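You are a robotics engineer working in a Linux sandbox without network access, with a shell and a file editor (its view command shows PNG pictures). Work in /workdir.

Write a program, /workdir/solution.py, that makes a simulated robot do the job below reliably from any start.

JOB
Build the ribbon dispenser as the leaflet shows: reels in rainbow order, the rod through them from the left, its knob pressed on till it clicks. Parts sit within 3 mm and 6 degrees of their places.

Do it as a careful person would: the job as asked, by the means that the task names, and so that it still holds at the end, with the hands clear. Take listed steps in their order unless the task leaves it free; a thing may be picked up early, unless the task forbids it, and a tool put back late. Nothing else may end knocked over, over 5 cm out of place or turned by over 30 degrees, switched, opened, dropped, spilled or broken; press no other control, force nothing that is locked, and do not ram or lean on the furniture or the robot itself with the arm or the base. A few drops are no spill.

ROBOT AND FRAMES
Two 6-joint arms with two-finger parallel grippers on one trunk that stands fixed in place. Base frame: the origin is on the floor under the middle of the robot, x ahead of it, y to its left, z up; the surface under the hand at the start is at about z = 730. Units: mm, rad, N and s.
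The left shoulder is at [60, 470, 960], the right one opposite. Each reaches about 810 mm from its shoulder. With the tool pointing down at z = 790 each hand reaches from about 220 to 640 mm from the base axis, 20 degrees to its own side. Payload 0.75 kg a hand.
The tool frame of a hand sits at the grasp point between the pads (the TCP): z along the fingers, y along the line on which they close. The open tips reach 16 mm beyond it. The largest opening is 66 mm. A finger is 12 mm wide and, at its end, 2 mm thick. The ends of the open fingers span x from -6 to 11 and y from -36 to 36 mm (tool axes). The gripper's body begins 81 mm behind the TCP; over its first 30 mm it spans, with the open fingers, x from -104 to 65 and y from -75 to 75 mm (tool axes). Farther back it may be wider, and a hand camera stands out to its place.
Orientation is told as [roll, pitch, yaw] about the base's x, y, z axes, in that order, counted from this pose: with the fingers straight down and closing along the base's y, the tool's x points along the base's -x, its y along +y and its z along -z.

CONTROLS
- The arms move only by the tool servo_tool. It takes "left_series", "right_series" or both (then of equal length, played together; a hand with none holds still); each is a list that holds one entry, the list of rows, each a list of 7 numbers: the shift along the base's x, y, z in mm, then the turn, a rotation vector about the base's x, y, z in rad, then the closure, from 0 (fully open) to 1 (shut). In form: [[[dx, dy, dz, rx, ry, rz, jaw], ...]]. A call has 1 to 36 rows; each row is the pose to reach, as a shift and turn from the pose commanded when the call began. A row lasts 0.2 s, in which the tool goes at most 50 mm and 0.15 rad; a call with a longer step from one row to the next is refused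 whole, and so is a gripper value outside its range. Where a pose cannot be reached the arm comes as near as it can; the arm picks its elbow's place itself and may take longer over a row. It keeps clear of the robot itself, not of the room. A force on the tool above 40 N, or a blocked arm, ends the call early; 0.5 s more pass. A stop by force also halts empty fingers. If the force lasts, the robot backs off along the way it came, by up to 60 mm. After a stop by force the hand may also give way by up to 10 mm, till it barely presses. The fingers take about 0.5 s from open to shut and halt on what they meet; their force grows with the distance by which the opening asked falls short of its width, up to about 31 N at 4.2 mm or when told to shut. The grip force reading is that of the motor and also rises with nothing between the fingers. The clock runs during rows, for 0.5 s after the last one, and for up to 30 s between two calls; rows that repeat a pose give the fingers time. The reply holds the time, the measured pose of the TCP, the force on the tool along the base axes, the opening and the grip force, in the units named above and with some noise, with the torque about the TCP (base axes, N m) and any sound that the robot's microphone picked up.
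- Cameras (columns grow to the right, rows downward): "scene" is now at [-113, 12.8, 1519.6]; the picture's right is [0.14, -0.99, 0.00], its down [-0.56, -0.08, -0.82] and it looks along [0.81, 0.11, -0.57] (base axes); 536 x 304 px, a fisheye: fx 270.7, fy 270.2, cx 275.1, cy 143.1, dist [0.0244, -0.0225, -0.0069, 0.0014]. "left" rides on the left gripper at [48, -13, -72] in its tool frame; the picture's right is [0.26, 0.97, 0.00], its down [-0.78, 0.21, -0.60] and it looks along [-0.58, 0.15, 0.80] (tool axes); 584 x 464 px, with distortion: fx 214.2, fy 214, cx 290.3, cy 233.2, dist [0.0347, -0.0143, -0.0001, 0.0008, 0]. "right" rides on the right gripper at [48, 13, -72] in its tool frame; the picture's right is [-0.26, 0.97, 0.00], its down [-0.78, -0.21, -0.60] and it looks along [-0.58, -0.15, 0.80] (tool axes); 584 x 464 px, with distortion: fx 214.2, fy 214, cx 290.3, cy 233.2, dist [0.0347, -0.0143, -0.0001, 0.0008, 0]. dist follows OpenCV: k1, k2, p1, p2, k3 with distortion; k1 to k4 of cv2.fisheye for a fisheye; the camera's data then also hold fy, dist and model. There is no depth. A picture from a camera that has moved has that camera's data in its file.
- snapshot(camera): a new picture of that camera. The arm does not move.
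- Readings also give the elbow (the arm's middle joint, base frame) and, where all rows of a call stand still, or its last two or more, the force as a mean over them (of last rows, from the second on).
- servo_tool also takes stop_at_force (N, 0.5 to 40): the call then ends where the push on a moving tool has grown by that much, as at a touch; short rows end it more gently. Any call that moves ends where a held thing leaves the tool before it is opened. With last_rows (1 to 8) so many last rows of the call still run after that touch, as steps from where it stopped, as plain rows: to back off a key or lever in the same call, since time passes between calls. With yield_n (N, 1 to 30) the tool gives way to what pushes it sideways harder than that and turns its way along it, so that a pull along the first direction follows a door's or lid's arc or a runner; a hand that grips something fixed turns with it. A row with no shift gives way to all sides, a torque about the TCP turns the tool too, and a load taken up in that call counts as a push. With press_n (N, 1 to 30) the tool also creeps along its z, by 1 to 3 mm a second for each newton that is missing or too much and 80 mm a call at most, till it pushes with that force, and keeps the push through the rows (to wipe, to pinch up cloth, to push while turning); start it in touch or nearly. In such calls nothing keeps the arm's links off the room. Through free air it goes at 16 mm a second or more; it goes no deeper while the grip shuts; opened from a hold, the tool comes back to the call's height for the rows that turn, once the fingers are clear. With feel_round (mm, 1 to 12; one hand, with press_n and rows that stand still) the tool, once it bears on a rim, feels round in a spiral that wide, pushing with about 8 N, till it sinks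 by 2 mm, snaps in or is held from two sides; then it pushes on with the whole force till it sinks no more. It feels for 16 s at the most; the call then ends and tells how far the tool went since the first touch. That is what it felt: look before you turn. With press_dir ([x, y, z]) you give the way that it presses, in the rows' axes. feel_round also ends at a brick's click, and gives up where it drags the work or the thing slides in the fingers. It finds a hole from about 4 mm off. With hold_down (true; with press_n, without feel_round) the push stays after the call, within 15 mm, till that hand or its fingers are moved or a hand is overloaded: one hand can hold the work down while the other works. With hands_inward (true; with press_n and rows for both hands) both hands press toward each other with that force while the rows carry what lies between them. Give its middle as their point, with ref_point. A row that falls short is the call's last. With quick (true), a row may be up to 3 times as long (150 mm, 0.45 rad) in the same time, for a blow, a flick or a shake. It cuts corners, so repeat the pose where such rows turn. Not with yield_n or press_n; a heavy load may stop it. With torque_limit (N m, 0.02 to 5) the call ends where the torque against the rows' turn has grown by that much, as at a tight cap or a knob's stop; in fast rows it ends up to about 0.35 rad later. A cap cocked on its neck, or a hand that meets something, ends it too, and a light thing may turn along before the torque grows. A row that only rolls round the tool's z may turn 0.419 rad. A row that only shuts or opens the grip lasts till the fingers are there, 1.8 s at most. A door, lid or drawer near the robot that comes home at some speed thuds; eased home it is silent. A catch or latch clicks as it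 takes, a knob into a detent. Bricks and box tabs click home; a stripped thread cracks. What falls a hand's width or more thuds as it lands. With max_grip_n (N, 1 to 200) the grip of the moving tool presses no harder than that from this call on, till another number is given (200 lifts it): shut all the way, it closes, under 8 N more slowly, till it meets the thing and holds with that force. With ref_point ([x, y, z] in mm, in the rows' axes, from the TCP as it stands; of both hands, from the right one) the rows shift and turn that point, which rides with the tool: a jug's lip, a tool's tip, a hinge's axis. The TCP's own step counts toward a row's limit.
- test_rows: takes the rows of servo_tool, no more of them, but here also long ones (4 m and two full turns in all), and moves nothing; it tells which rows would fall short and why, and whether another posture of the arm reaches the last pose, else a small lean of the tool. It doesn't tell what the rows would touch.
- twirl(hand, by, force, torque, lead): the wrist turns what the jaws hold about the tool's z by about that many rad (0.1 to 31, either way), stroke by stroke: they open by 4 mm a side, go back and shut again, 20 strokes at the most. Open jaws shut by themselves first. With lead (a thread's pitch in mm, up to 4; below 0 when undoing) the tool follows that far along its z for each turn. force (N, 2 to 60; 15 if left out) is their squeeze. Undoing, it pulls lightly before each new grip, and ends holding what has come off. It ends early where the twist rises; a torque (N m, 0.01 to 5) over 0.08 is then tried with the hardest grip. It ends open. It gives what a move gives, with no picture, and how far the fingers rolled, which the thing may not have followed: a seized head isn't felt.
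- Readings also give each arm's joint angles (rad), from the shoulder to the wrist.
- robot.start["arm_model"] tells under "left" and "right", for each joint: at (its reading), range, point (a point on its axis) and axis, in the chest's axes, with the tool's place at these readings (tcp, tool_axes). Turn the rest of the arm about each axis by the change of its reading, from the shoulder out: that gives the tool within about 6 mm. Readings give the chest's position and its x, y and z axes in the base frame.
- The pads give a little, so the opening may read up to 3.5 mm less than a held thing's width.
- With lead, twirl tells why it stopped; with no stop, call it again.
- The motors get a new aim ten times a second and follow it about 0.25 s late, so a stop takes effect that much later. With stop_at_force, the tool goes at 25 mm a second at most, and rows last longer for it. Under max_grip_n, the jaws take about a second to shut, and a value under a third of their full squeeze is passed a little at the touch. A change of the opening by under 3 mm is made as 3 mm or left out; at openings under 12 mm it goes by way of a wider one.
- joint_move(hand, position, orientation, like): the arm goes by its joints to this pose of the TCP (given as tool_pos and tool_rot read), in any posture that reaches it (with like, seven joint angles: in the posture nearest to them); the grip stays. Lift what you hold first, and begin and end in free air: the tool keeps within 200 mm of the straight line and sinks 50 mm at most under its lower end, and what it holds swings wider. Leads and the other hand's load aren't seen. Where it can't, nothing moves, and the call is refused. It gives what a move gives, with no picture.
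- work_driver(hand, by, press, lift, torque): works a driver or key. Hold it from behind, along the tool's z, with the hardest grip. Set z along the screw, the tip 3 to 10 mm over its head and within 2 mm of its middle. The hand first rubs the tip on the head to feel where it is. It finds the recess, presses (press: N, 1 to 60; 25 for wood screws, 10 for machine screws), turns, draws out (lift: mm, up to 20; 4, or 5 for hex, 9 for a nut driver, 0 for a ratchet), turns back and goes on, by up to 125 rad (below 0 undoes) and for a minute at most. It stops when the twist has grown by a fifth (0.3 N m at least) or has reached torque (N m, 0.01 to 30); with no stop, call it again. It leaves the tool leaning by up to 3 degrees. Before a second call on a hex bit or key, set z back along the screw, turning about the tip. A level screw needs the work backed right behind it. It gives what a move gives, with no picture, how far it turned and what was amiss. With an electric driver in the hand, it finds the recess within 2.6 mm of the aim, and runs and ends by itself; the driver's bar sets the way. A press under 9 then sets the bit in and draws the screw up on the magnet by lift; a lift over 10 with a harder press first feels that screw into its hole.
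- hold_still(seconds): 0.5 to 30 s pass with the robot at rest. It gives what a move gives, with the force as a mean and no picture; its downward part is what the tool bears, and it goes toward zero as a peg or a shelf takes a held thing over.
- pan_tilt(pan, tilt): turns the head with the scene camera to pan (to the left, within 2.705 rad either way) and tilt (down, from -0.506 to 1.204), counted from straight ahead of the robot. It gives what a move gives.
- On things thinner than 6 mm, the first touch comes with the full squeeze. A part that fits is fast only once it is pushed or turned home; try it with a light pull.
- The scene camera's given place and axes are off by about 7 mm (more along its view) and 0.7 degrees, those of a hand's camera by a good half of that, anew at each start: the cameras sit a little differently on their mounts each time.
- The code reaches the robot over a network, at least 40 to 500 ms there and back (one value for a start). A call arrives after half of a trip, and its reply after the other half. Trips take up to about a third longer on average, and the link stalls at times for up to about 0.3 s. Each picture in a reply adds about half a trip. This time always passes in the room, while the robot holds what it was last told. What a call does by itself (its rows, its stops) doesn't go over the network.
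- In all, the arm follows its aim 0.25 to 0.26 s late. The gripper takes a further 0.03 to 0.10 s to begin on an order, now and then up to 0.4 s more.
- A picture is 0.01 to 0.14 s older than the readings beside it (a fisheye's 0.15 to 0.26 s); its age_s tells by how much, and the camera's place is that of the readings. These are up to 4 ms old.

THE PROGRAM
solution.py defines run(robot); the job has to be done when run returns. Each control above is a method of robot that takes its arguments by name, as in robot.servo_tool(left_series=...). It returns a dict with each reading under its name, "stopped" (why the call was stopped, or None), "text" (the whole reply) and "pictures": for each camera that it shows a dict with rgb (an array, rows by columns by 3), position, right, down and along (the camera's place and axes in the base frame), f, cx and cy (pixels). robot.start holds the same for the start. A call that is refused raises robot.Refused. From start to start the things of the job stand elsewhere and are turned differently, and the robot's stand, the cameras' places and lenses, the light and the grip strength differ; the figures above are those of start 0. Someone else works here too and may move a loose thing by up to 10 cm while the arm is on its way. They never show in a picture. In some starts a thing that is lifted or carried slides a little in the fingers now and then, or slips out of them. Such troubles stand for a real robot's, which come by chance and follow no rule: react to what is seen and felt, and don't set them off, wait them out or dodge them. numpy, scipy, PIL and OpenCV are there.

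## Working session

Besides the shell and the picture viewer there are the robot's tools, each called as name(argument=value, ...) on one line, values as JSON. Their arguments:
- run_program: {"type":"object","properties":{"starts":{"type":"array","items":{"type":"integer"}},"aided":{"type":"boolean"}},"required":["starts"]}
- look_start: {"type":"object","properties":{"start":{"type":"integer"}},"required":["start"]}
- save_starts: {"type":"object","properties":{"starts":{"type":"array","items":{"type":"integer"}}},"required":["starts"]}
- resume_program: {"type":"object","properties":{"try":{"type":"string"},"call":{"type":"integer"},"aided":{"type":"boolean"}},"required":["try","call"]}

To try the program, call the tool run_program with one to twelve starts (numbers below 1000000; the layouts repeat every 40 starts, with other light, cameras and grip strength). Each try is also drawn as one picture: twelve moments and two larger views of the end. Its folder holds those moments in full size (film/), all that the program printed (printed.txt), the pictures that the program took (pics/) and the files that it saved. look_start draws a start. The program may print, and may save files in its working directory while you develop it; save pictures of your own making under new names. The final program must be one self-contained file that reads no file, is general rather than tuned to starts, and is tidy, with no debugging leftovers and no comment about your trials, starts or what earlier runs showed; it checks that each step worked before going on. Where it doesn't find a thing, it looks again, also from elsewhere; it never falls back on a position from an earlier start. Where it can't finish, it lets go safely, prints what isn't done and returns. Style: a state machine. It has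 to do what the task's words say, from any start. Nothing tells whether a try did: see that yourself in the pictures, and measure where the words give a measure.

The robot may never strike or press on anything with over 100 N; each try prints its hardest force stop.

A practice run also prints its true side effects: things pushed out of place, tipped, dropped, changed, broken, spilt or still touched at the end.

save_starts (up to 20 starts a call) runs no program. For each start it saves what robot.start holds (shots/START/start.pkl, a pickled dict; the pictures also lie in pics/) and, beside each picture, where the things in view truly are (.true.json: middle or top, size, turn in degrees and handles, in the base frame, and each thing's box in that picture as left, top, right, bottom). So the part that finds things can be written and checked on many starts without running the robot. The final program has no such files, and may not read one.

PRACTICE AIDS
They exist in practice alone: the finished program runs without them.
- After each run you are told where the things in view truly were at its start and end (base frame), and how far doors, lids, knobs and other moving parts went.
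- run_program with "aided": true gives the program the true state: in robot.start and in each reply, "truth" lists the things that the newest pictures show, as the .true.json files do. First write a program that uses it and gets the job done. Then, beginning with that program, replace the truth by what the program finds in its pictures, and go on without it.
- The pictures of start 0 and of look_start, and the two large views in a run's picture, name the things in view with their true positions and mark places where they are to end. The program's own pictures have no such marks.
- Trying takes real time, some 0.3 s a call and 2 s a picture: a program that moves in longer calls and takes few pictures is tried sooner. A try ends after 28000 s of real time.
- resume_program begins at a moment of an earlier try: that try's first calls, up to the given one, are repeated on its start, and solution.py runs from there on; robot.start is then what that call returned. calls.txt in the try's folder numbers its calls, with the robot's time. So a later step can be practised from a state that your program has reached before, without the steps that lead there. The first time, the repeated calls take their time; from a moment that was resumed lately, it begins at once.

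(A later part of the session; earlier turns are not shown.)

```bash
cd /workdir; cat src/h_job.py
```

```text
# ---------------------------------------------------------------- the job

SURVEY_VIEWS = ((0.0, 0.6, 270), (1.3, 0.6, 210), (0.0, 1.0, 240), (-1.2, 0.5, 200), (-2.2, 0.35, 190), (0.3, 0.25, 200))
HEAD_POSES = ((0.0, 0.75), (0.3, 0.65), (-0.3, 0.65), (0.0, 1.0))
FRONT = np.array([-110.0, 0, 0])
REGRASP_COST = 1.5
MOST_SETBACKS, MOST_MISSES = 10, 3
KNOB_FORCES, STEADY_FORCE = (6, 11, 16, 21, 25, 29, 33, 37, 41), 16


def camera_toward_robot(tool):
    """A preference for poses whose camera sees the work from the front."""
    return 0.5 * (1 + tool[0, 0])


def camera_at_left(tool):
    return 0.5 * (1 - tool[1, 0])


def offsets_round(step, way):
    """Shifts to try across a way: none at first, then a ring of them."""
    first = unit(np.cross(way, X))
    angles = np.array([0, 3, 1.5, 4.5, 0.75, 3.75, 2.25, 5.25]) * np.pi / 3
    ring = step * (np.outer(np.cos(angles), first) + np.outer(np.sin(angles), np.cross(way, first)))
    return np.vstack([np.zeros((2, 3)), ring])


class Task:
    """A line of the leaflet: a part, its place on the base, and the state that puts it there."""

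    def __init__(self, part, place, state, arms, grasps=None, **manner):
        self.part, self.place, self.state, self.arms = part, pose(place), state, arms
        self.grasps, self.manner = grasps or part.kind.grasps, {"preference": camera_toward_robot, **manner}
        self.done, self.setbacks, self.takes = False, 0, 0


class Job:
    """The state machine: each state does one thing, checks it, and returns the next state."""

    def __init__(self, robot):
        self.robot = robot
        self.bench = Bench(robot)
        self.head_poses = list(HEAD_POSES)
        self.scene = robot.start["pictures"]["scene"]
        self.tasks, self.inspected, self.misses = [], True, 0
        self.task = self.part = self.plan = self.arm = self.delivery = self.clear = None

    def run(self, state=None):
        state = state or self.find_kit
        while state:
            state = self.step(state)

    def step(self, state):
        try:
            return state()
        except (Interrupted, self.robot.Refused, np.linalg.LinAlgError) as trouble:
            print(trouble)
            if state == self.finish:
                return self.report
            if self.task is None:
                return self.turn_head
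            self.task.setbacks += 1
            return self.recover if self.task.setbacks <= 2 * MOST_SETBACKS else self.finish

    # ------------------------------------------------------------ getting to know the table

    def find_kit(self):
        board, match = find_board(View(self.scene), self.bench.resting())
        if match < 0.45:
            return self.turn_head
        for arm in self.bench.arms:
            arm.place_board(board)
        return self.survey

    def turn_head(self):
        if not self.head_poses:
            print("the kit is not to be made out")
            return self.finish
        pan, tilt = self.head_poses.pop(0)
        self.robot.pan_tilt(pan=pan, tilt=tilt)
        self.robot.hold_still(seconds=0.5)
        self.scene = self.robot.snapshot(camera="scene")["pictures"]["scene"]
        return self.find_kit

    def survey(self):
        """Calibrates each arm with views of the kit, in which it also tells the reels apart and looks for the rail."""
        bench, views = self.bench, []
        for arm in (bench.right, bench.left):
            target = np.clip(arm.handy_spot(), (-70, -220, 0), (30, 260, 0))
            seen = []
            for heading, tilt, distance in SURVEY_VIEWS:
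                bench.travel(arm, bench.viewpoint(arm, target, distance, -arm.side * heading, tilt))
                seen += [view for view in [bench.look(arm)] if view.located]
            if len(seen) < 3:
                raise Interrupted(f"the {arm.name} camera does not make out the kit")
            views += seen
        bench.refine_base(views)
        bench.sort_reels(views)
        if not bench.spot(bench.rail, views):
            bench.search(bench.rail, FRONT)
        self.tasks = self.leaflet()
        return self.choose

    def leaflet(self):
        bench = self.bench
        cheeks = [Task(cheek, (0, side * CHEEK_Y, CHEEK_SEAT), self.seat_cheek, bench.arms, FACE_GRASPS)
                  for cheek, side in zip(bench.cheeks, SIGNS)]
        reels = [Task(reel, (0, (2.5 - i) * POCKET_PITCH, REEL_REST), self.lay_reel, bench.arms, RIM_GRASPS,
                      heights=(0, 2, 4, 6, 8)) for i, reel in enumerate(bench.reels)]
        return cheeks + reels + [
            Task(bench.rod, (0, ROD_END, ROD_HEIGHT), self.thread_rod, [bench.left], preference=camera_at_left,
                 lead=np.outer(np.linspace(0, SHAFT_LENGTH + 13, 4), Y)),
            Task(bench.knob, (0, -ROD_END, ROD_HEIGHT), self.offer_knob, [bench.right], END_GRASPS, preference=None),
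            Task(bench.rail, (0, 0, CHEEK_SEAT + CHEEK_TOP + 5), self.fit_rail, bench.arms)]

    def choose(self):
        """Picks the leaflet's next line. The work so far is inspected before each new kind of part, and at the end."""
        task = next((task for task in self.tasks if not task.done), None)
        if not self.inspected and (task is None or task.part.kind is not self.part.kind):
            return self.inspect
        if task is None or max(task.setbacks, task.takes) > MOST_SETBACKS:
            return self.finish
        self.task, self.part = task, task.part
        return self.find if self.part.pose is None or task.setbacks else self.prepare

    def inspect(self):
        """Measures the parts that were placed. One that is off is done again, unless a later one locks it in."""
        bench = self.bench
        ends = (-85, 0, 85) if bench.right in bench.working else (85, 0, -85)
        views = list(bench.views([((0, y, 55), 170, 0, 0.5) for y in ends]))
        bench.refine_base(views)
        locked = [part for holder, parts in ((bench.rod, bench.cheeks + bench.reels), (bench.knob, [bench.rod]))
                  if holder.pose is not None and bench.on_axis(holder, holder.pose) for part in parts]
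        for task in self.tasks:
            if task.done and not self.seen_in_place(task, views) and task.part not in locked:
                print(f"the {task.part.name} is not seen to sit as it should")
                task.done = False
                task.setbacks += 1
        self.inspected = True
        return self.choose

    def in_place(self, task):
        shift, angle = misfit(task.part, task.part.pose, self.bench.base @ task.place)
        return shift <= 2.5 and angle <= 5 and (task.part is not self.bench.knob or self.clicked())

    def seen_in_place(self, task, views):
        """Whether a part is seen at its place. For the knob, which shows little against the cheek, its click will do."""
        part = task.part
        part.pose = pose((self.bench.base @ task.place)[:3, 3], part.pose[:3, :3])
        seen = self.bench.refit(part, views, (1.5, 1.5, 1.5), (2, 2, 2))
        return (seen or part is self.bench.knob) and self.in_place(task)

    # ------------------------------------------------------------ fetching a part

    def find(self):
        """Searches for the part, beginning where it was last seen."""
        part = self.part
        likely = [frame for frame in [part.pose, self.bench.base @ self.task.place, *part.stands] if frame is not None]
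        if self.bench.search(part, FRONT if part.pose is None else part.middle(), likely):
            return self.prepare
        print(f"the {part.name} is nowhere to be seen")
        return self.finish

    def stations(self, places, heights=(0,)):
        obstacles = self.bench.obstacles(self.part)
        return [Station(self.part, place, obstacles, self.task.manner["preference"], heights) for place in places]

    def target(self):
        return Station(self.part, self.bench.base @ self.task.place, self.bench.obstacles(self.part), **self.task.manner)

    def route(self, source, rests):
        """The first carry on the cheapest way to the part's place, straight or by a rest, and the state that ends it."""
        task, target = self.task, self.target()
        plan, delivery = plan_carry(source, target, task.arms, task.grasps), task.state
        bound = plan.cost - REGRASP_COST
        for rest in rests if bound > 1 else []:
            second = plan_carry(rest, target, task.arms, task.grasps, bound)
            first = plan_carry(source, rest, self.bench.arms, self.part.kind.grasps, bound - second.cost)
            if first.arm is not None:
                plan, delivery, bound = first, self.set_down, first.cost + second.cost - 0.3
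        return plan, delivery

    def prepare(self):
        """Plans the next carry. A part that lies awkwardly is first laid down in a handier way."""
        bench, task, part = self.bench, self.task, self.part
        task.done = self.in_place(task)
        if task.done:
            return self.choose
        source, = self.stations([part.pose])
        rests = self.stations([] if bench.on_axis(part, part.pose) else bench.free_places(part))
        self.plan, self.delivery = self.route(source, rests)
        for rest in self.stations(bench.turned_places(part, part.pose) if self.plan.arm is None else []):
            first = plan_carry(source, rest, bench.arms, part.kind.grasps)
            if first.arm is not None and self.route(rest, rests)[0].arm is not None:
                self.plan, self.delivery = first, self.set_down
                break
        if self.plan.arm is None:
            return self.drag
        self.arm, self.inspected, self.misses = self.plan.arm, False, 0
        task.takes += 1
        return self.take

    def drag(self):
        """Sets shut fingertips on a part that no hand can grasp, and draws it toward where that arm works best."""
        bench, part, options = self.bench, self.part, []
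        top, obstacles = part.top(), bench.obstacles(part)
        for arm, touch in itertools.product(bench.arms, DRAGGING_POSES):
            tools = [shifted(touch.pose, top + way * unit((arm.handy_spot() - top) * [1, 1, 0])) for way in (0, 45)]
            cost = sum(posture_cost(arm, tool) for tool in tools)
            if cost < np.inf:
                options.append((cost + sum(crowding_cost(tool, touch, obstacles) for tool in tools), arm, tools))
        cost, arm, tools = min(options, key=lambda option: option[0], default=(np.inf, None, None))
        if cost == np.inf or bench.on_axis(part, part.pose):
            raise Interrupted(f"no hand gets at the {part.name}")
        self.arm, self.inspected, arm.opening = arm, False, 0
        bench.travel(arm, shifted(tools[0], 30 * Z))
        bench.look(arm)
        bench.reach(arm, shifted(tools[0], 6 * Z), 1.5)
        arm.press(top, (tools[0], -5 * Z, 4), (tools[1], -5 * Z, 15))
        arm.move(shifted(tools[1], 40 * Z), pace=8, free=False)
        self.task.setbacks += 1
        return self.choose

    def take(self):
        """Shuts a hand on the part, after seeing it from above and again between the fingers."""
        bench, arm, part, grasp = self.bench, self.arm, self.part, self.plan.grasp
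        part.pose, arm.opening = self.plan.start, grasp.opening
        bench.travel(arm, part.pose @ grasp.pose @ pose(-50 * Z))
        if not bench.unmoved(part, bench.look(arm)):
            raise Interrupted(f"the {part.name} is not where it was")
        bench.reach(arm, part.pose @ grasp.pose, 1.5)
        if not bench.refit(part, [bench.look(arm)], (1, 1, 0.3), least=POOR_SHARE):
            raise Interrupted(f"the {part.name} is not between the fingers")
        arm.set_opening(0)
        if not -2.8 < arm.width - grasp.width < 1.5:
            raise Interrupted(f"the fingers missed the {part.name}")
        bench.note_grip(part, grasp, bench.look(arm, free=False))
        if bench.on_axis(part, part.pose):
            self.clear = shifted(arm.load(), 20 * arm.side * Y)
            return self.push_rod if part is bench.rod else self.centre_rod if self.clicked() else self.withdraw
        self.clear = shifted(arm.load(), 35 * Z)
        arm.move(arm.holding(self.clear), pace=8, free=False)
        return self.review_grip

    def review_grip(self):
        """Keeps to the plan if the part sits in the fingers as it was meant to; else finds where it can still go."""
        bench, arm, part = self.bench, self.arm, self.part
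        seen = bench.watch_grip(bench.look(arm))
        hopeless, stuck = not seen or self.task.setbacks > MOST_SETBACKS, self.misses >= MOST_MISSES
        if hopeless or stuck or self.plan.upset_by(part.grip):
            places = bench.free_places(part) + bench.turned_places(part, arm.load())
            choices = [(self.set_down, rest) for rest in self.stations(places, (0, 2.5, 5))]
            if self.delivery != self.set_down and not hopeless:
                choices.insert(len(choices) if stuck else 0, (self.task.state, self.target()))
            grasp = copy.copy(part.grasp)
            grasp.pose = inverse(part.grip)
            for self.delivery, station in choices:
                end, _ = station.best(arm, grasp)
                if end is not None:
                    self.plan.end, self.plan.grip = end, part.grip
                    break
            else:
                print(f"no place is found to set the {part.name} down")
                return self.finish
        return self.delivery

    def approach(self, offset):
        """Carries the part to an offset from its end pose and looks again at it and the base; gives that pose."""
        bench, arm, base = self.bench, self.arm, self.bench.base
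        self.clear = shifted(self.plan.end, offset)
        bench.travel(arm, arm.holding(self.clear))
        view = bench.look(arm)
        if self.delivery != self.set_down:
            bench.refine_base([view])
            self.plan.end = bench.base @ inverse(base) @ self.plan.end
        self.confirm_grip(view)
        return self.plan.end

    def confirm_grip(self, view):
        seen = self.bench.watch_grip(view) or self.delivery == self.set_down
        if not seen or self.plan.upset_by(self.part.grip):
            raise Interrupted(f"the {self.part.name} has slid in the fingers")

    def release(self):
        bench, arm, part = self.bench, self.arm, self.part
        bench.unload()
        part.pose, part.grip, arm.held = self.plan.end, None, None
        arm.set_opening(part.grasp.opening)
        arm.move(arm.tool() @ pose(-50 * Z), pace=8, free=False)
        return self.check

    def check(self):
        """Sees whether the part has stayed where it was left; a doubt about a placed one is settled by an inspection."""
        bench, task, part = self.bench, self.task, self.part
        views = [bench.look(self.arm)]
        if self.delivery == self.set_down:
            if not bench.refit(part, views, (1.5, 1.5, 1.5), (2, 2, 2)):
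                raise Interrupted(f"the {part.name} is not where it was set down")
            return self.choose
        task.done = True
        return self.choose if self.seen_in_place(task, views) else self.inspect

    # ------------------------------------------------------------ putting each kind of part in its place

    def set_down(self):
        arm, end = self.arm, self.approach(25 * Z)
        self.bench.reach(arm, arm.holding(shifted(end, 4 * Z)), 1.5)
        self.bench.seen_load(arm)
        arm.press(end[:3, 3], (arm.holding(end), -Z, 4))
        return self.release

    def seat_cheek(self):
        """Dips a corner of the tab into the slot, slides it against two walls, and rights the cheek going down."""
        bench, arm, end = self.bench, self.arm, self.approach(30 * Z)
        sides = np.array([1, np.sign(end[1, 3]), 1])
        top = shifted(end, TAB_DEPTH * Z)
        corner = top[:3, 3] - sides * (18, 5, 0)

        def stage(shift, inward, backward, force=(0, 0, 0), rows=0):
            leaning = turned_about(top, corner, np.radians([inward * sides[1], -backward, 0]))
            return arm.holding(shifted(leaning, sides * shift)), sides * force, rows

        arm.move(stage((3, 2, 5), 6, 6)[0], pace=5)
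        bench.seen_load(arm)
        bench.reach(arm, stage((3, 2, 2.5), 6, 6)[0], 1.2, 4)
        arm.press(corner, stage((3, 2, -1), 6, 6, (0, 0, -1.5), 3), stage((3, -1, -1.5), 6, 6, (0, -3, -1.5), 5),
                  stage((3, 0, -3), 4, 6, (0, -1, -1), 3), stage((-1, 0, -3), 1, 6, (-1.5, 0, -1), 5),
                  stage((-1, 0, -6), 0, 3, (-1.5, 0, -2), 3), stage((0, 0, -TAB_DEPTH), 0, 0, (0, 0, -3), 5))
        if bench.seen_load(arm, free=False)[2, 3] > end[2, 3] + 2.5:
            raise Interrupted("the cheek has not gone into its slot")
        return self.release

    def lay_reel(self):
        bench, arm, end = self.bench, self.arm, self.approach(32 * Z)
        bench.reach(arm, arm.holding(pose(np.r_[end[:2, 3], REEL_REST + 16.5], end[:3, :3])), 1.0, 6)
        arm.move(arm.holding(end), pace=4, free=False)
        if bench.seen_load(arm, free=False)[2, 3] > max(end[2, 3], REEL_REST + 5) + 3:
            raise Interrupted(f"the {self.part.name} has not gone into its pocket")
        return self.release

    def threaded(self, depth, beside=0.0):
        """The rod through the left bore, aimed at or beside the right one, its tip so far past the left cheek's face."""
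        far, near = (carry(cheek.pose, BORE_HEIGHT * Z) for cheek in self.bench.cheeks)
        axis, axes = unit(near - far - beside), self.plan.end[:3, :3]
        return pose(near + (SHAFT_LENGTH + 5 - depth) * axis, turn(np.cross(axes[:, 1], axis)) @ axes)

    def depth(self):
        return self.threaded(0)[1, 3] - self.arm.load()[1, 3]

    def thread_rod(self):
        self.approach((SHAFT_LENGTH + 13) * Y)
        return self.push_rod

    def enter(self, aim, mouths, depth, in_sight=True):
        """Tries poses at an opening's mouth in turn, till a light push takes the held part in to a depth."""
        for mouth in mouths:
            for _ in range(4):
                short, beside = aim.go(shifted(mouth, -9 * aim.way), shifted(mouth, -3.5 * aim.way))
                if beside < 0.8:
                    break
            more = np.clip(short, 0, 4)
            if aim.go(shifted(mouth, (depth + more) * aim.way))[0] - more < 2.3:
                return
            aim.go(shifted(mouth, -9 * aim.way))
            view = self.bench.look(self.arm, free=in_sight)
            if in_sight:
                self.confirm_grip(view)
        raise Interrupted(f"the {self.part.name} does not go in")

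    def push_rod(self):
        """Finds the left bore with the tip, pushes the rod through the reels, and finds the right bore."""
        aim = Aim(self.arm, -Y, -SHAFT_LENGTH * Y)
        home = SHAFT_LENGTH + CHEEK_Y + 5.6 - ROD_END
        if self.depth() < 6:
            self.enter(aim, [shifted(self.threaded(0), shift) for shift in offsets_round(1.5, Y)], 10)
        for depth in np.linspace(25, 2 * CHEEK_Y - 15, 8):
            if depth > self.depth() and aim.go(self.threaded(depth))[0] > 6:
                raise Interrupted("the rod has met a reel")
        if self.depth() < 2 * CHEEK_Y + 6:
            self.enter(aim, [self.threaded(2 * CHEEK_Y, shift) for shift in offsets_round(2.2, Y)], 10, in_sight=False)
        for _ in range(3):
            more = home - self.depth()
            if abs(more) > 0.7 and aim.go(self.threaded(home + np.clip(more / 4, -2, 2)))[0] > 6:
                raise Interrupted("the rod has not gone through the right cheek")
        return self.release

    def measure_rod(self, views, shifts):
        """Fits the rod as it lies in the bores, from starts that are shifted along them."""
        rod = self.bench.rod
        sights = [self.bench.sight(view, rod) for view in views]
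        starts = [self.threaded(self.threaded(0)[1, 3] - rod.pose[1, 3] - shift) for shift in shifts]
        fits = [fit_body(ROD, sights, start, rod.doubt(start, (0.7, 2, 0.5), (0.2, 0.2, 0.3)), (7, 4, 2)) for start in starts]
        frame, _, _, share = max(fits, key=lambda fit: fit[2])
        rod.pose = frame if share > POOR_SHARE else starts[0]

    def offer_knob(self):
        self.approach((0, -30, 28))
        return self.back_rod

    def back_rod(self):
        """Sets the left hand's shut fingertips behind the rod's head, where that is to end."""
        bench, arm, rod = self.bench, self.bench.left, self.bench.rod
        station = Station(rod, pose(carry(bench.base, (0, ROD_END, ROD_HEIGHT))), bench.obstacles(rod))
        plan = plan_carry(station, station, [arm], BACKING_POSES)
        if plan.arm is None:
            raise Interrupted("the rod's head cannot be reached")
        home, arm.opening = plan.end @ plan.grasp.pose, 0
        bench.travel(arm, shifted(home, 25 * Y))
        self.measure_rod([bench.look(each) for each in bench.arms], (0, 3, -3, 6, 10, 15))
        proud = max(rod.pose[1, 3] - plan.end[1, 3], 0)
        bench.reach(arm, shifted(home, (5 + proud) * Y), 1.0, 6)
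        bench.look(arm)
        bench.reach(arm, home, 0.8, 3)
        rod.pose = shifted(rod.pose, -proud * Y)
        return self.set_knob

    def set_knob(self):
        """Feels the knob onto the rod's tip."""
        bench, arm, axes = self.bench, self.arm, self.plan.end[:3, :3]
        self.clear = pose(carry(bench.rod.pose, -(SHAFT_LENGTH + 15) * Y), axes)
        bench.left.heard = bench.right.heard = ""
        bench.reach(arm, arm.holding(self.clear), 1.5, 6)
        view = bench.look(arm)
        self.confirm_grip(view)
        self.measure_rod([view], (0,))
        tip = pose(carry(bench.rod.pose, -SHAFT_LENGTH * Y), axes)
        self.enter(Aim(arm, Y, np.zeros(3)), [shifted(tip, shift) for shift in offsets_round(1.5, Y)], 8)
        return self.press_knob

    def press_knob(self):
        """The right hand pushes along the rod against the left one, harder each time, till the knob clicks.

        What the arms cannot keep up is given as a short push on top of a steady one."""
        bench = self.bench
        homes = {arm: arm.tool() for arm in bench.arms}
        for force in KNOB_FORCES:
            given = {arm: (arm.tool() - home)[1, 3] for arm, home in homes.items()}
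            if self.clicked() or given[bench.right] - given[bench.left] > 9:
                break
            steady, commands = min(force, STEADY_FORCE), {}
            for arm, home in homes.items():
                stages = [(shifted(home, given[arm] * Y), push * np.array([0, -arm.side, -0.08]), rows)
                          for push, rows in ((steady, 4), (force, 1), (force, 1), (steady, 1))]
                commands[arm] = arm.pressing(arm.tool()[:3, 3], stages, eager=arm is bench.right)
            with contextlib.suppress(Halted):
                drive(commands)
        bench.unload()
        if not self.clicked():
            raise Interrupted("the knob has not clicked")
        return self.centre_rod

    def clicked(self):
        return any(sound in arm.heard for sound in ("snap", "click") for arm in self.bench.arms)

    def centre_rod(self):
        """Takes the left hand away and, by the knob, shifts the rod to the middle of its play."""
        bench, arm = self.bench, self.arm
        if bench.left in bench.working:
            bench.left.move(shifted(bench.left.tool(), 20 * Y), pace=6, free=False)
            bench.park(bench.left)
        bench.seen_load(arm, free=False)
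        start = arm.tool()
        for _ in range(4):
            more = self.plan.end[1, 3] - arm.load()[1, 3]
            if abs(more) > 0.7:
                arm.move(shifted(start, ((arm.tool() - start)[1, 3] + more) * Y), pace=3, free=False)
                bench.unload()
        bench.rod.pose = shifted(bench.rod.pose, (arm.load()[1, 3] + 2 * ROD_END - bench.rod.pose[1, 3]) * Y)
        return self.release

    def pegs(self):
        """The pegs' tips, the one under the hand's camera first."""
        tips = [carry(cheek.pose, PEG_TIP * Z) for cheek in self.bench.cheeks]
        return np.array(sorted(tips, key=lambda tip: -tip @ self.arm.tool()[:3, 0]))

    def over_pegs(self, index, heights, beside=0.0):
        """The rail with its holes so high over the pegs' tips, and one of them right over its peg."""
        mouths, axes = self.pegs() + np.outer(heights, Z), self.plan.end[:3, :3]
        way = unit(mouths[1] - mouths[0])
        tilt = turn(np.cross(axes[:, 1], way) * np.sign(axes[:, 1] @ way))
        return pose(mouths[index] + beside + (1 - 2 * index) * CHEEK_Y * way + 5 * tilt[:, 2], tilt @ axes)

    def hook(self, index, high, low, sunk):
        """Lowers the rail by stages, and aims it anew each time, till one of its holes is seen to be on its peg."""
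        bench, arm = self.bench, self.arm
        hole = carry(inverse(self.over_pegs(index, (0, 0))), self.pegs()[index])
        aim = Aim(arm, -Z, hole)
        for beside in offsets_round(1.0, Z):
            for _ in range(4):
                if aim.go(self.over_pegs(index, high, beside), self.over_pegs(index, low, beside))[1] < 0.8:
                    break
            view = bench.look(arm)
            if not bench.watch_grip(view):
                break
            for cheek in bench.cheeks:
                bench.watch_lean(cheek, view)
            aim.go(self.over_pegs(index, low, beside), self.over_pegs(index, sunk, beside))
            x, y, z = carry(bench.seen_load(arm, free=False), hole) - self.pegs()[index]
            if z < -1.8 and np.hypot(x, y) < 8:
                return
        raise Interrupted("the rail does not go onto a peg")

    def fit_rail(self):
        """Sets the lower end of the tilted rail on its peg."""
        self.approach(25 * Z)
        self.hook(0, (8, 16), (3, 11), (-5, 3))
        return self.level_rail

    def level_rail(self):
        """Sets the other end on its peg, and presses the rail down onto the cheeks."""
        arm, end = self.arm, self.plan.end
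        self.hook(1, (-4, 6), (-5, 3), (-7, -5))
        arm.press(end[:3, 3], (arm.holding(end), -3 * Z, 5))
        shift, angle = misfit(self.part, self.bench.seen_load(arm, free=False), end)
        if shift > 3 or angle > 2:
            raise Interrupted("the rail has not gone onto both pegs")
        return self.release

    # ------------------------------------------------------------ trouble, and the end

    def recover(self):
        """Backs the empty hands out, and goes on according to whether the part is still held."""
        bench = self.bench
        for arm in bench.working:
            if arm.held is not None and not arm.grips():
                arm.held.pose, arm.held.grip, arm.held = arm.load(), None, None
        bench.unload()
        for arm in bench.working:
            if arm.held is None and bench.room(arm, arm.angles) < 20:
                if arm.opening > 0 or arm is self.arm:
                    arm.set_opening(max(arm.opening, min(arm.width + 14, FULL_OPENING)))
                arm.move(arm.tool() @ pose(-40 * Z), pace=8, free=False)
        if self.part.grip is not None:
            return self.centre_rod if self.part is bench.knob and self.clicked() else self.withdraw
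        return self.choose if self.task.done or self.task.setbacks > MOST_SETBACKS else self.find

    def withdraw(self):
        """Draws the held part back the way it went in."""
        bench, arm, part = self.bench, self.arm, self.part
        self.misses += 1
        if part is bench.rod and bench.on_axis(part, arm.load()):
            aim = Aim(arm, Y, -SHAFT_LENGTH * Y)
            for depth in np.linspace(self.depth(), -16, int(self.depth() / 20) + 3)[1:]:
                aim.go(self.threaded(depth))
        else:
            arm.move(arm.holding(self.clear), pace=6, free=False)
        return self.review_grip

    def finish(self):
        """Lets go of what is still held and puts the hands away."""
        for arm in list(self.bench.working):
            if arm.held is not None:
                arm.held.grip, arm.held = None, None
                arm.set_opening(min(arm.width + 14, FULL_OPENING))
                arm.move(arm.tool() @ pose(-40 * Z), pace=8, free=False)
            self.bench.park(arm)
        return self.report

    def report(self):
        missing = [task.part.name for task in self.tasks if not task.done] if self.tasks else ["the whole dispenser"]
        print("not done: " + ", ".join(missing) if missing else "the dispenser is built")


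def run(robot):
    Job(robot).run()
```

```bash
cd /workdir; cat src/g_bench.py; ls runs/046_start2; cat runs/046_start2/printed.txt | tail -40
```

```text
# ---------------------------------------------------------------- the workbench as it is believed to be

class Bench:
    """The kit and the arms: keeps the belief of where things are, and moves the hands among them."""

    def __init__(self, robot):
        self.robot = robot
        self.left, self.right = self.arms = [Arm(robot, "left"), Arm(robot, "right")]
        self.left.partner, self.right.partner = self.right, self.left
        self.base, self.base_doubt = pose(), spread((0.5, 0.5, 0.1), (0.05, 0.05, 0.3))
        self.cheeks = [Part("cheek", CHEEK_KIND, CHEEK, "maple", pose((x, y, 0))) for x, y in CHEEK_STANDS]
        stands = [pose((x, y, 27.3)) for x, y in REEL_STANDS]
        self.reels = [Part("reel", REEL_KIND, REELS[colour], colour, stand, stands) for colour, stand in zip(RAINBOW, stands)]
        self.rod = Part("rod", ROD_KIND, ROD, "maple", pose(ROD_STAND), [pose(ROD_STAND)])
        self.knob = Part("knob", KNOB_KIND, KNOB, "white", pose(KNOB_STAND), [pose(KNOB_STAND)])
        self.rail = Part("tie rail", RAIL_KIND, RAIL, "walnut", None)
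        self.parts = self.cheeks + self.reels + [self.rod, self.knob, self.rail]
        self.working = set(self.arms)

    def resting(self, *without):
        """Everything that is not in a hand, the board and the base first."""
        loose = [(p.shape, p.pose) for p in self.parts if p.pose is not None and p.grip is None and p not in without]
        return [(BOARD, pose()), (BASE, self.base)] + loose

    def on_axis(self, part, frame):
        """Whether a pose has the rod at or in the left bore, or the knob at or on the rod's tip."""
        end = carry(self.base, (0, ROD_END if part is self.rod else -ROD_END, ROD_HEIGHT))
        x, y, z = carry(inverse(frame), end)
        return part in (self.rod, self.knob) and np.hypot(x, z) < 8 and -SHAFT_LENGTH - 12 < y < 20

    def obstacles(self, *without):
        return self.resting(*without) + [(SURROUNDINGS, pose())]

    # ------------------------------------------------------------ looking

    def in_view(self, view, *without):
        """What a hand's camera has before it."""
        holders = [arm for arm in self.arms if arm.held not in (None, *without)]
        loads = [(arm.held.shape, view.tool @ arm.held.grip if arm is view.arm else arm.load()) for arm in holders]
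        return self.resting(*without) + view.fingers + loads

    def look(self, arm, free=True):
        """A picture from a hand, located by what it shows or else by the readings.

        One that is located calibrates the arm, if it is taken out of touch with things or shows that the board slid."""
        view, camera, doubt = arm.snapshot()
        doubt = doubt if free else doubt + spread(0.7, 0.3)
        others = [body for other in self.working - {arm} for body in finger_bodies(other.tool(), other.width)]

        def hold_at(frame):
            view.arm, view.pose, view.tool = arm, frame, frame @ inverse(arm.lens())
            view.fingers = finger_bodies(view.tool, arm.width) + others

        hold_at(camera)
        view.located = locate(view, self.in_view(view), camera, doubt)
        if view.located:
            change = difference(view.pose, camera)
            slid = change @ np.linalg.solve(doubt + 6 * view.covariance + spread(0.7, 0.3), change) > 20
            for each in self.arms if slid else []:
                each.doubt[:6, :6] += BOARD_SLIDE
            if free or slid:
                arm.calibrate(view)
        hold_at(view.pose if view.located else camera)
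        balance(view, self.in_view(view))
        return view

    def sight(self, view, part, carrier=np.eye(4)):
        return view, self.in_view(view, part), carrier

    def refine_base(self, views):
        sights = [(view, [body for body in self.in_view(view) if body[0] is not BASE], pose()) for view in views]
        doubt = self.base_doubt + spread((0.15, 0.15, 0.02), (0.01, 0.01, 0.08))
        frame, doubt, _, share = fit_body(BASE, sights, self.base, doubt, (3, 2))
        if share > FAIR_SHARE:
            self.base, self.base_doubt = frame, 4 * doubt

    def coloured(self, part, frame, views):
        """The largest share of a part's visible faces that have its colours, were it at the given pose."""
        faces = [face_colours(view, part.shape, frame, self.sight(view, part)[1]) for view in views]
        return max(resembles(view, seen, colours).sum() / (len(seen) + 5) for view, (seen, colours) in zip(views, faces))

    def refit(self, part, views, shift=(2, 2, 0.5), angle=(1.5, 1.5, 3), least=None):
        """Fits a resting part near its believed pose; tells whether it is there."""
        doubt = part.doubt(part.pose, shift, angle)
        sights = [self.sight(view, part) for view in views]
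        frame, _, _, share = fit_body(part.shape, sights, part.pose, doubt, (9, 5, 3, 2))
        there = share > (least or part.kind.least_share) and self.coloured(part, frame, views) > GOOD_COLOUR / 2
        if there:
            part.pose = frame
        return there

    def spot(self, part, views, likely=(), least=FAIR_SHARE, favour=1.0):
        """Searches for a part near likely poses and all over the views; tells whether it was found.

        A pose in which it leans on something has to match clearly better than one in which it lies on the mat."""
        sights, fits = [self.sight(view, part) for view in views], []
        evidence = [Evidence(view, bodies, part.colour) for view, bodies, _ in sights]
        twins = [other.pose for other in self.parts if other.kind is part.kind and other is not part]

        def weigh(frames, doubt, merit):
            for frame in distinct(part, frames)[:12]:
                frame, _, score, share = fit_body(part.shape, sights, frame, part.doubt(frame, *doubt), (12, 8, 5, 3, 2))
                alone = all(twin is None or misfit(part, frame, twin)[0] > 9 for twin in twins)
                if share > least and alone and self.coloured(part, frame, views) > GOOD_COLOUR:
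                    fits.append((merit * score * share, frame, doubt, merit))
            fits.sort(key=lambda fit: -fit[0])

        weigh(likely, (4, 5), favour)
        weigh(sightings(evidence, part.shape, part.colour, part.kind.rests), ((5, 5, 1), (2, 2, 8)), 1)
        weigh(sightings(evidence, part.shape, part.colour), (5, 8), 0.8)
        if fits:
            _, best, doubt, merit = fits[0]
            weigh(look_alikes(part, best), doubt, min(merit, 1))
            part.pose = fits[0][1]
        return bool(fits)

    def unmoved(self, part, view):
        """Fits a resting part near its believed pose, unless it clearly matches better elsewhere; tells if it is there."""
        believed, middle = part.pose, part.middle()
        if self.spot(part, [view], [believed], part.kind.least_share, 1.3) and np.linalg.norm(part.middle() - middle) > 8:
            return False
        part.pose = believed
        return self.refit(part, [view])

    def search(self, part, near, likely=()):
        """Looks for a part from one place after another, and measures it from close by; tells whether it was found."""
        spots = sorted(((x, y, 0) for x in (-110, 60) for y in range(-330, 400, 140)),
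                       key=lambda spot: np.linalg.norm(near - spot))
        wishes = [(near * [1, 1, 0], 215, heading, 0.45) for heading in (0, 1.2, -1.2)]
        wishes += [(spot, 215, heading, 0.5) for heading in (0, 1.4, -1.4) for spot in spots]
        part.pose = None
        for view in self.views(wishes):
            if self.spot(part, [view], likely, POOR_SHARE):
                close = self.views([(part.middle(), 160, heading, 0.6) for heading in (0, 1.3, -1.3)])
                if self.spot(part, [view, *close], [part.pose, *likely]):
                    return True
                part.pose = None
        return False

    def sort_reels(self, views):
        """Names the reels by the colours seen on them and puts them in rainbow order."""
        hues = []
        for reel in self.reels:
            seen = np.vstack([tint(face_colours(view, reel.shape, reel.pose, self.sight(view, reel)[1])[0]) - view.neutral
                              for view in views])
            hues.append(unit(seen[np.linalg.norm(seen, axis=1) > 0.25].sum(0)))
        wanted = unit(tint(np.array([COLOURS[colour] for colour in RAINBOW], float)))
        self.reels = [self.reels[i] for i in linear_sum_assignment(-wanted @ np.transpose(hues))[1]]
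        for reel, colour in zip(self.reels, RAINBOW):
            reel.name, reel.colour, reel.shape = colour + " reel", colour, REELS[colour]

    def note_grip(self, part, grasp, view):
        """Measures how a part sits in the fingers that have just shut on it, and so have centred it."""
        aside = carry(inverse(view.tool) @ part.pose, grasp.pose[:3, 3])[1]
        frame = shifted(part.pose, -aside * view.tool[:3, 1])
        doubt = part.doubt(frame, (1.5, 1.5, 0.5), (2, 2, 2))
        fit = fit_body(part.shape, [self.sight(view, part)], frame, doubt, (10, 6, 3, 2))
        if fit[3] > part.kind.least_share:
            frame, doubt = fit[:2]
        axes = both(view.tool[:3, :3])
        part.grasp, part.grip, view.arm.held = grasp, inverse(view.tool) @ frame, part
        part.grip_doubt = 2 * axes.T @ doubt @ axes + part.doubt(part.grip, 0.3, 0.4)

    def watch_grip(self, view):
        """Updates how the held part sits in the fingers, where it may have slid or swung; tells whether it is seen."""
        part = view.arm.held
        sights = [self.sight(view, part, view.tool)]
        steady = part.grip_doubt + part.doubt(part.grip, 0.15, 0.2)
        slid = part.grip_doubt + part.doubt(part.grip, (4, 0.5, 4), (1.5, 7, 1.5))
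        grip, doubt, score, share = fit_body(part.shape, sights, part.grip, steady, (3, 2))
        score, down = 1.12 * score, unit(view.tool[2, :3] * [-1, 0, -1])
        slides = [*np.outer((0, 7, 14, 21, -9), down), *np.outer((9, -9), np.cross(down, Y))]
        for swings in ((0,), (10, -10, 22, -22), (40, -40, 65, -65)):
            for swing, slide in itertools.product(np.radians(swings), slides):
                start = shifted(turned_about(part.grip, (PAD_MIDDLE, 0, TIP - 8), swing * Y), slide)
                fit = fit_body(part.shape, sights, start, slid, (18, 12, 7, 4, 2))
                if fit[2] > score and fit[3] > share:
                    grip, doubt, score, share = fit
            if share > SURE_SHARE:
                break
        if share > part.kind.least_share:
            part.grip, part.grip_doubt = grip, 2 * doubt
        return share > part.kind.least_share

    def watch_lean(self, cheek, view):
        """Updates how a cheek stands in its slot: upright, unless it is clearly seen to lean."""
        upright = pose(carry(self.base, (0, np.sign(cheek.pose[1, 3]) * CHEEK_Y, CHEEK_SEAT)),
                       turn(np.cross(cheek.pose[:3, 2], Z)) @ cheek.pose[:3, :3])
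        sights = [self.sight(view, cheek)]
        cheek.pose, _, score, _ = fit_body(CHEEK, sights, upright, spread((0.3, 0.3, 0.1), 0.2), (3, 2))
        score = 1.2 * score + 3
        for lean in np.radians([0, -3, 3]):
            start = pose(upright[:3, 3], turn(lean * X) @ upright[:3, :3])
            frame, _, fit, share = fit_body(CHEEK, sights, start, spread((0.3, 0.3, 0.1), (1.5, 0.3, 0.3)), (7, 4, 2))
            if fit > score and share > FAIR_SHARE:
                cheek.pose, score = frame, fit

    def seen_load(self, arm, free=True):
        """The held part's pose by a new picture."""
        view = self.look(arm, free)
        self.watch_grip(view)
        return view.tool @ arm.held.grip

    # ------------------------------------------------------------ moving

    def room(self, arm, q):
        """The free space round a hand and its load at a posture, up to 20 mm."""
        points = [finger_skin(max(arm.width, arm.opening) if arm.held is None else arm.width)[::2], BODY_SKIN]
        if arm.held is not None:
            points.append(carry(arm.held.grip, arm.held.skin))
        return clearance(carry(arm.tool(q), np.vstack(points)), self.obstacles(), min(20.0, arm.trunk_room(q)))

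    def travel(self, arm, goal):
        """Takes a hand from free air to a pose in free air, over whatever lies between."""
        for other in self.working - {arm}:
            if other.held is None:
                self.park(other)
        self.working.add(arm)
        arm.get_in_step()
        here, ends = arm.tool(), [(arm.tool(q), self.room(arm, q)) for q in (arm.angles, arm.joints(goal, nearly=True))]

        def passes(q):
            return self.room(arm, q) > min(18, *(room + 0.2 * sweep(arm.tool(q), end, 100) for end, room in ends)) - 0.5

        for height in (0, 90, 120, 150, 180, 220):
            tops = [shifted(frame, max(height - frame[2, 3], 0) * Z) for frame in (here, goal)]
            rise = arm.line(tops[:1], 30) if height > here[2, 3] else []
            fall = arm.line([goal], 30, tops[1]) if height > goal[2, 3] else []
            swing = arm.swing(rise[-1] if rise else arm.angles, arm.joints(tops[1], nearly=True))
            if all(map(passes, swing)):
                break
        arm.follow(rise + swing + fall)

    def park(self, arm):
        """Puts an empty hand away at its own side."""
        self.working.discard(arm)
        arm.get_in_step()
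        here = arm.tool()
        rise = arm.line([shifted(here, max(170 - here[2, 3], 1) * Z)], 30)
        home = arm.linkage.backward(pose((270, -arm.side * 60, 30), FINGERS_DOWN))[0]
        arm.follow(rise + arm.swing(rise[-1], home))

    def unload(self):
        """Takes the push off what the hands touch, both together."""
        drive({arm: arm.pressing(arm.tool()[:3, 3], [(arm.tool(), np.zeros(3), 4)]) for arm in self.working})

    def viewpoint(self, arm, target, distance, heading, tilt):
        """The tool pose whose camera looks at a point, tilted from the vertical toward a heading."""
        axes = turn(heading * Z) @ turn((0.63 - tilt) * Y) @ FINGERS_DOWN
        sight = axes @ arm.mount[:3, 2]
        return pose(np.asarray(target) - distance * sight - axes @ arm.mount[:3, 3], axes)

    def views(self, wishes):
        """Pictures of points, each from as near the wished distance and direction as an empty hand can get."""
        for target, distance, heading, tilt in wishes:
            options = []
            for arm, farther, more in itertools.product(self.arms, (0, 35, 70), (0, 0.2, 0.45)):
                arm.opening = FULL_OPENING
                tool = self.viewpoint(arm, target, distance + farther, heading, tilt + more)
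                cost = posture_cost(arm, tool) + 0.006 * farther + 0.8 * more + 0.5 * (arm not in self.working)
                options.append((cost, arm, tool))
            for cost, arm, tool in sorted(options, key=lambda option: option[0]):
                if cost < np.inf and self.room(arm, arm.joints(tool)) > 15:
                    self.travel(arm, tool)
                    yield self.look(arm)
                    break

    def roomy(self, part, frames):
        """Those of the poses in which a part is clear of everything else, the roomier ones first."""
        others = [(FIXTURES, pose())] + self.resting(part)[1:]
        rooms = np.array([clearance(carry(frame, part.skin), others, 20) for frame in frames])
        return [frames[i] for i in np.argsort(-rooms, kind="stable") if rooms[i] > 8]

    def free_places(self, part):
        """Poses in which a part can be set down the usual way: its free stands, and spots all over the mat."""
        spots = itertools.product(sorted(range(-195, 200, 15), key=abs), (-105, -90, -120, -150, -135, -165, -75, 100))
        places, others = [], self.resting(part)[1:]
        for frame in self.roomy(part, [pose((x, y, 0)) @ part.kind.rests[0] for y, x in spots]):
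            if all(np.linalg.norm(frame - place) > 40 for place in places):
                places.append(frame)
        return [stand for stand in part.stands if clearance(carry(stand, part.skin), others, 5) == 5] + places

    def turned_places(self, part, frame):
        """Poses in which a part can be laid on the mat with the same side up as in a given pose."""
        up = frame[:3, np.abs(frame[2, :3]).argmax()]
        level, places = turn(unit(np.cross(up * up[2], Z)) * np.arccos(min(abs(up[2]), 1))) @ frame[:3, :3], []
        for y, yaw in itertools.product((0, 70, -70, 140, -140), np.radians([0, 45, -45, 90, -90, 135, -135, 180])):
            laid = pose(rotation=turn(yaw * Z) @ level)
            corners = carry(laid, part.shape.corners)
            places.append(shifted(laid, np.r_[(-120, y) - corners[:, :2].mean(0), -corners[:, 2].min()]))
        return self.roomy(part, places)

    def reach(self, arm, goal, tolerance=1.0, pace=10.0, tries=3):
        """Moves in a straight line to a tool pose in free air, and corrects what is left."""
        for _ in range(tries):
            arm.move(goal, pace=pace)
            if np.linalg.norm(difference(goal, arm.tool())[:3]) < tolerance:
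                break
calls.txt
ck
film
film.png
fits.pkl
log.pkl
pics
printed.txt
prog.py.txt
solution.py
stiff.txt
trace.txt
views
no hand gets at the cheek
no hand gets at the cheek
no hand gets at the cheek
no hand gets at the cheek
not done: cheek
```

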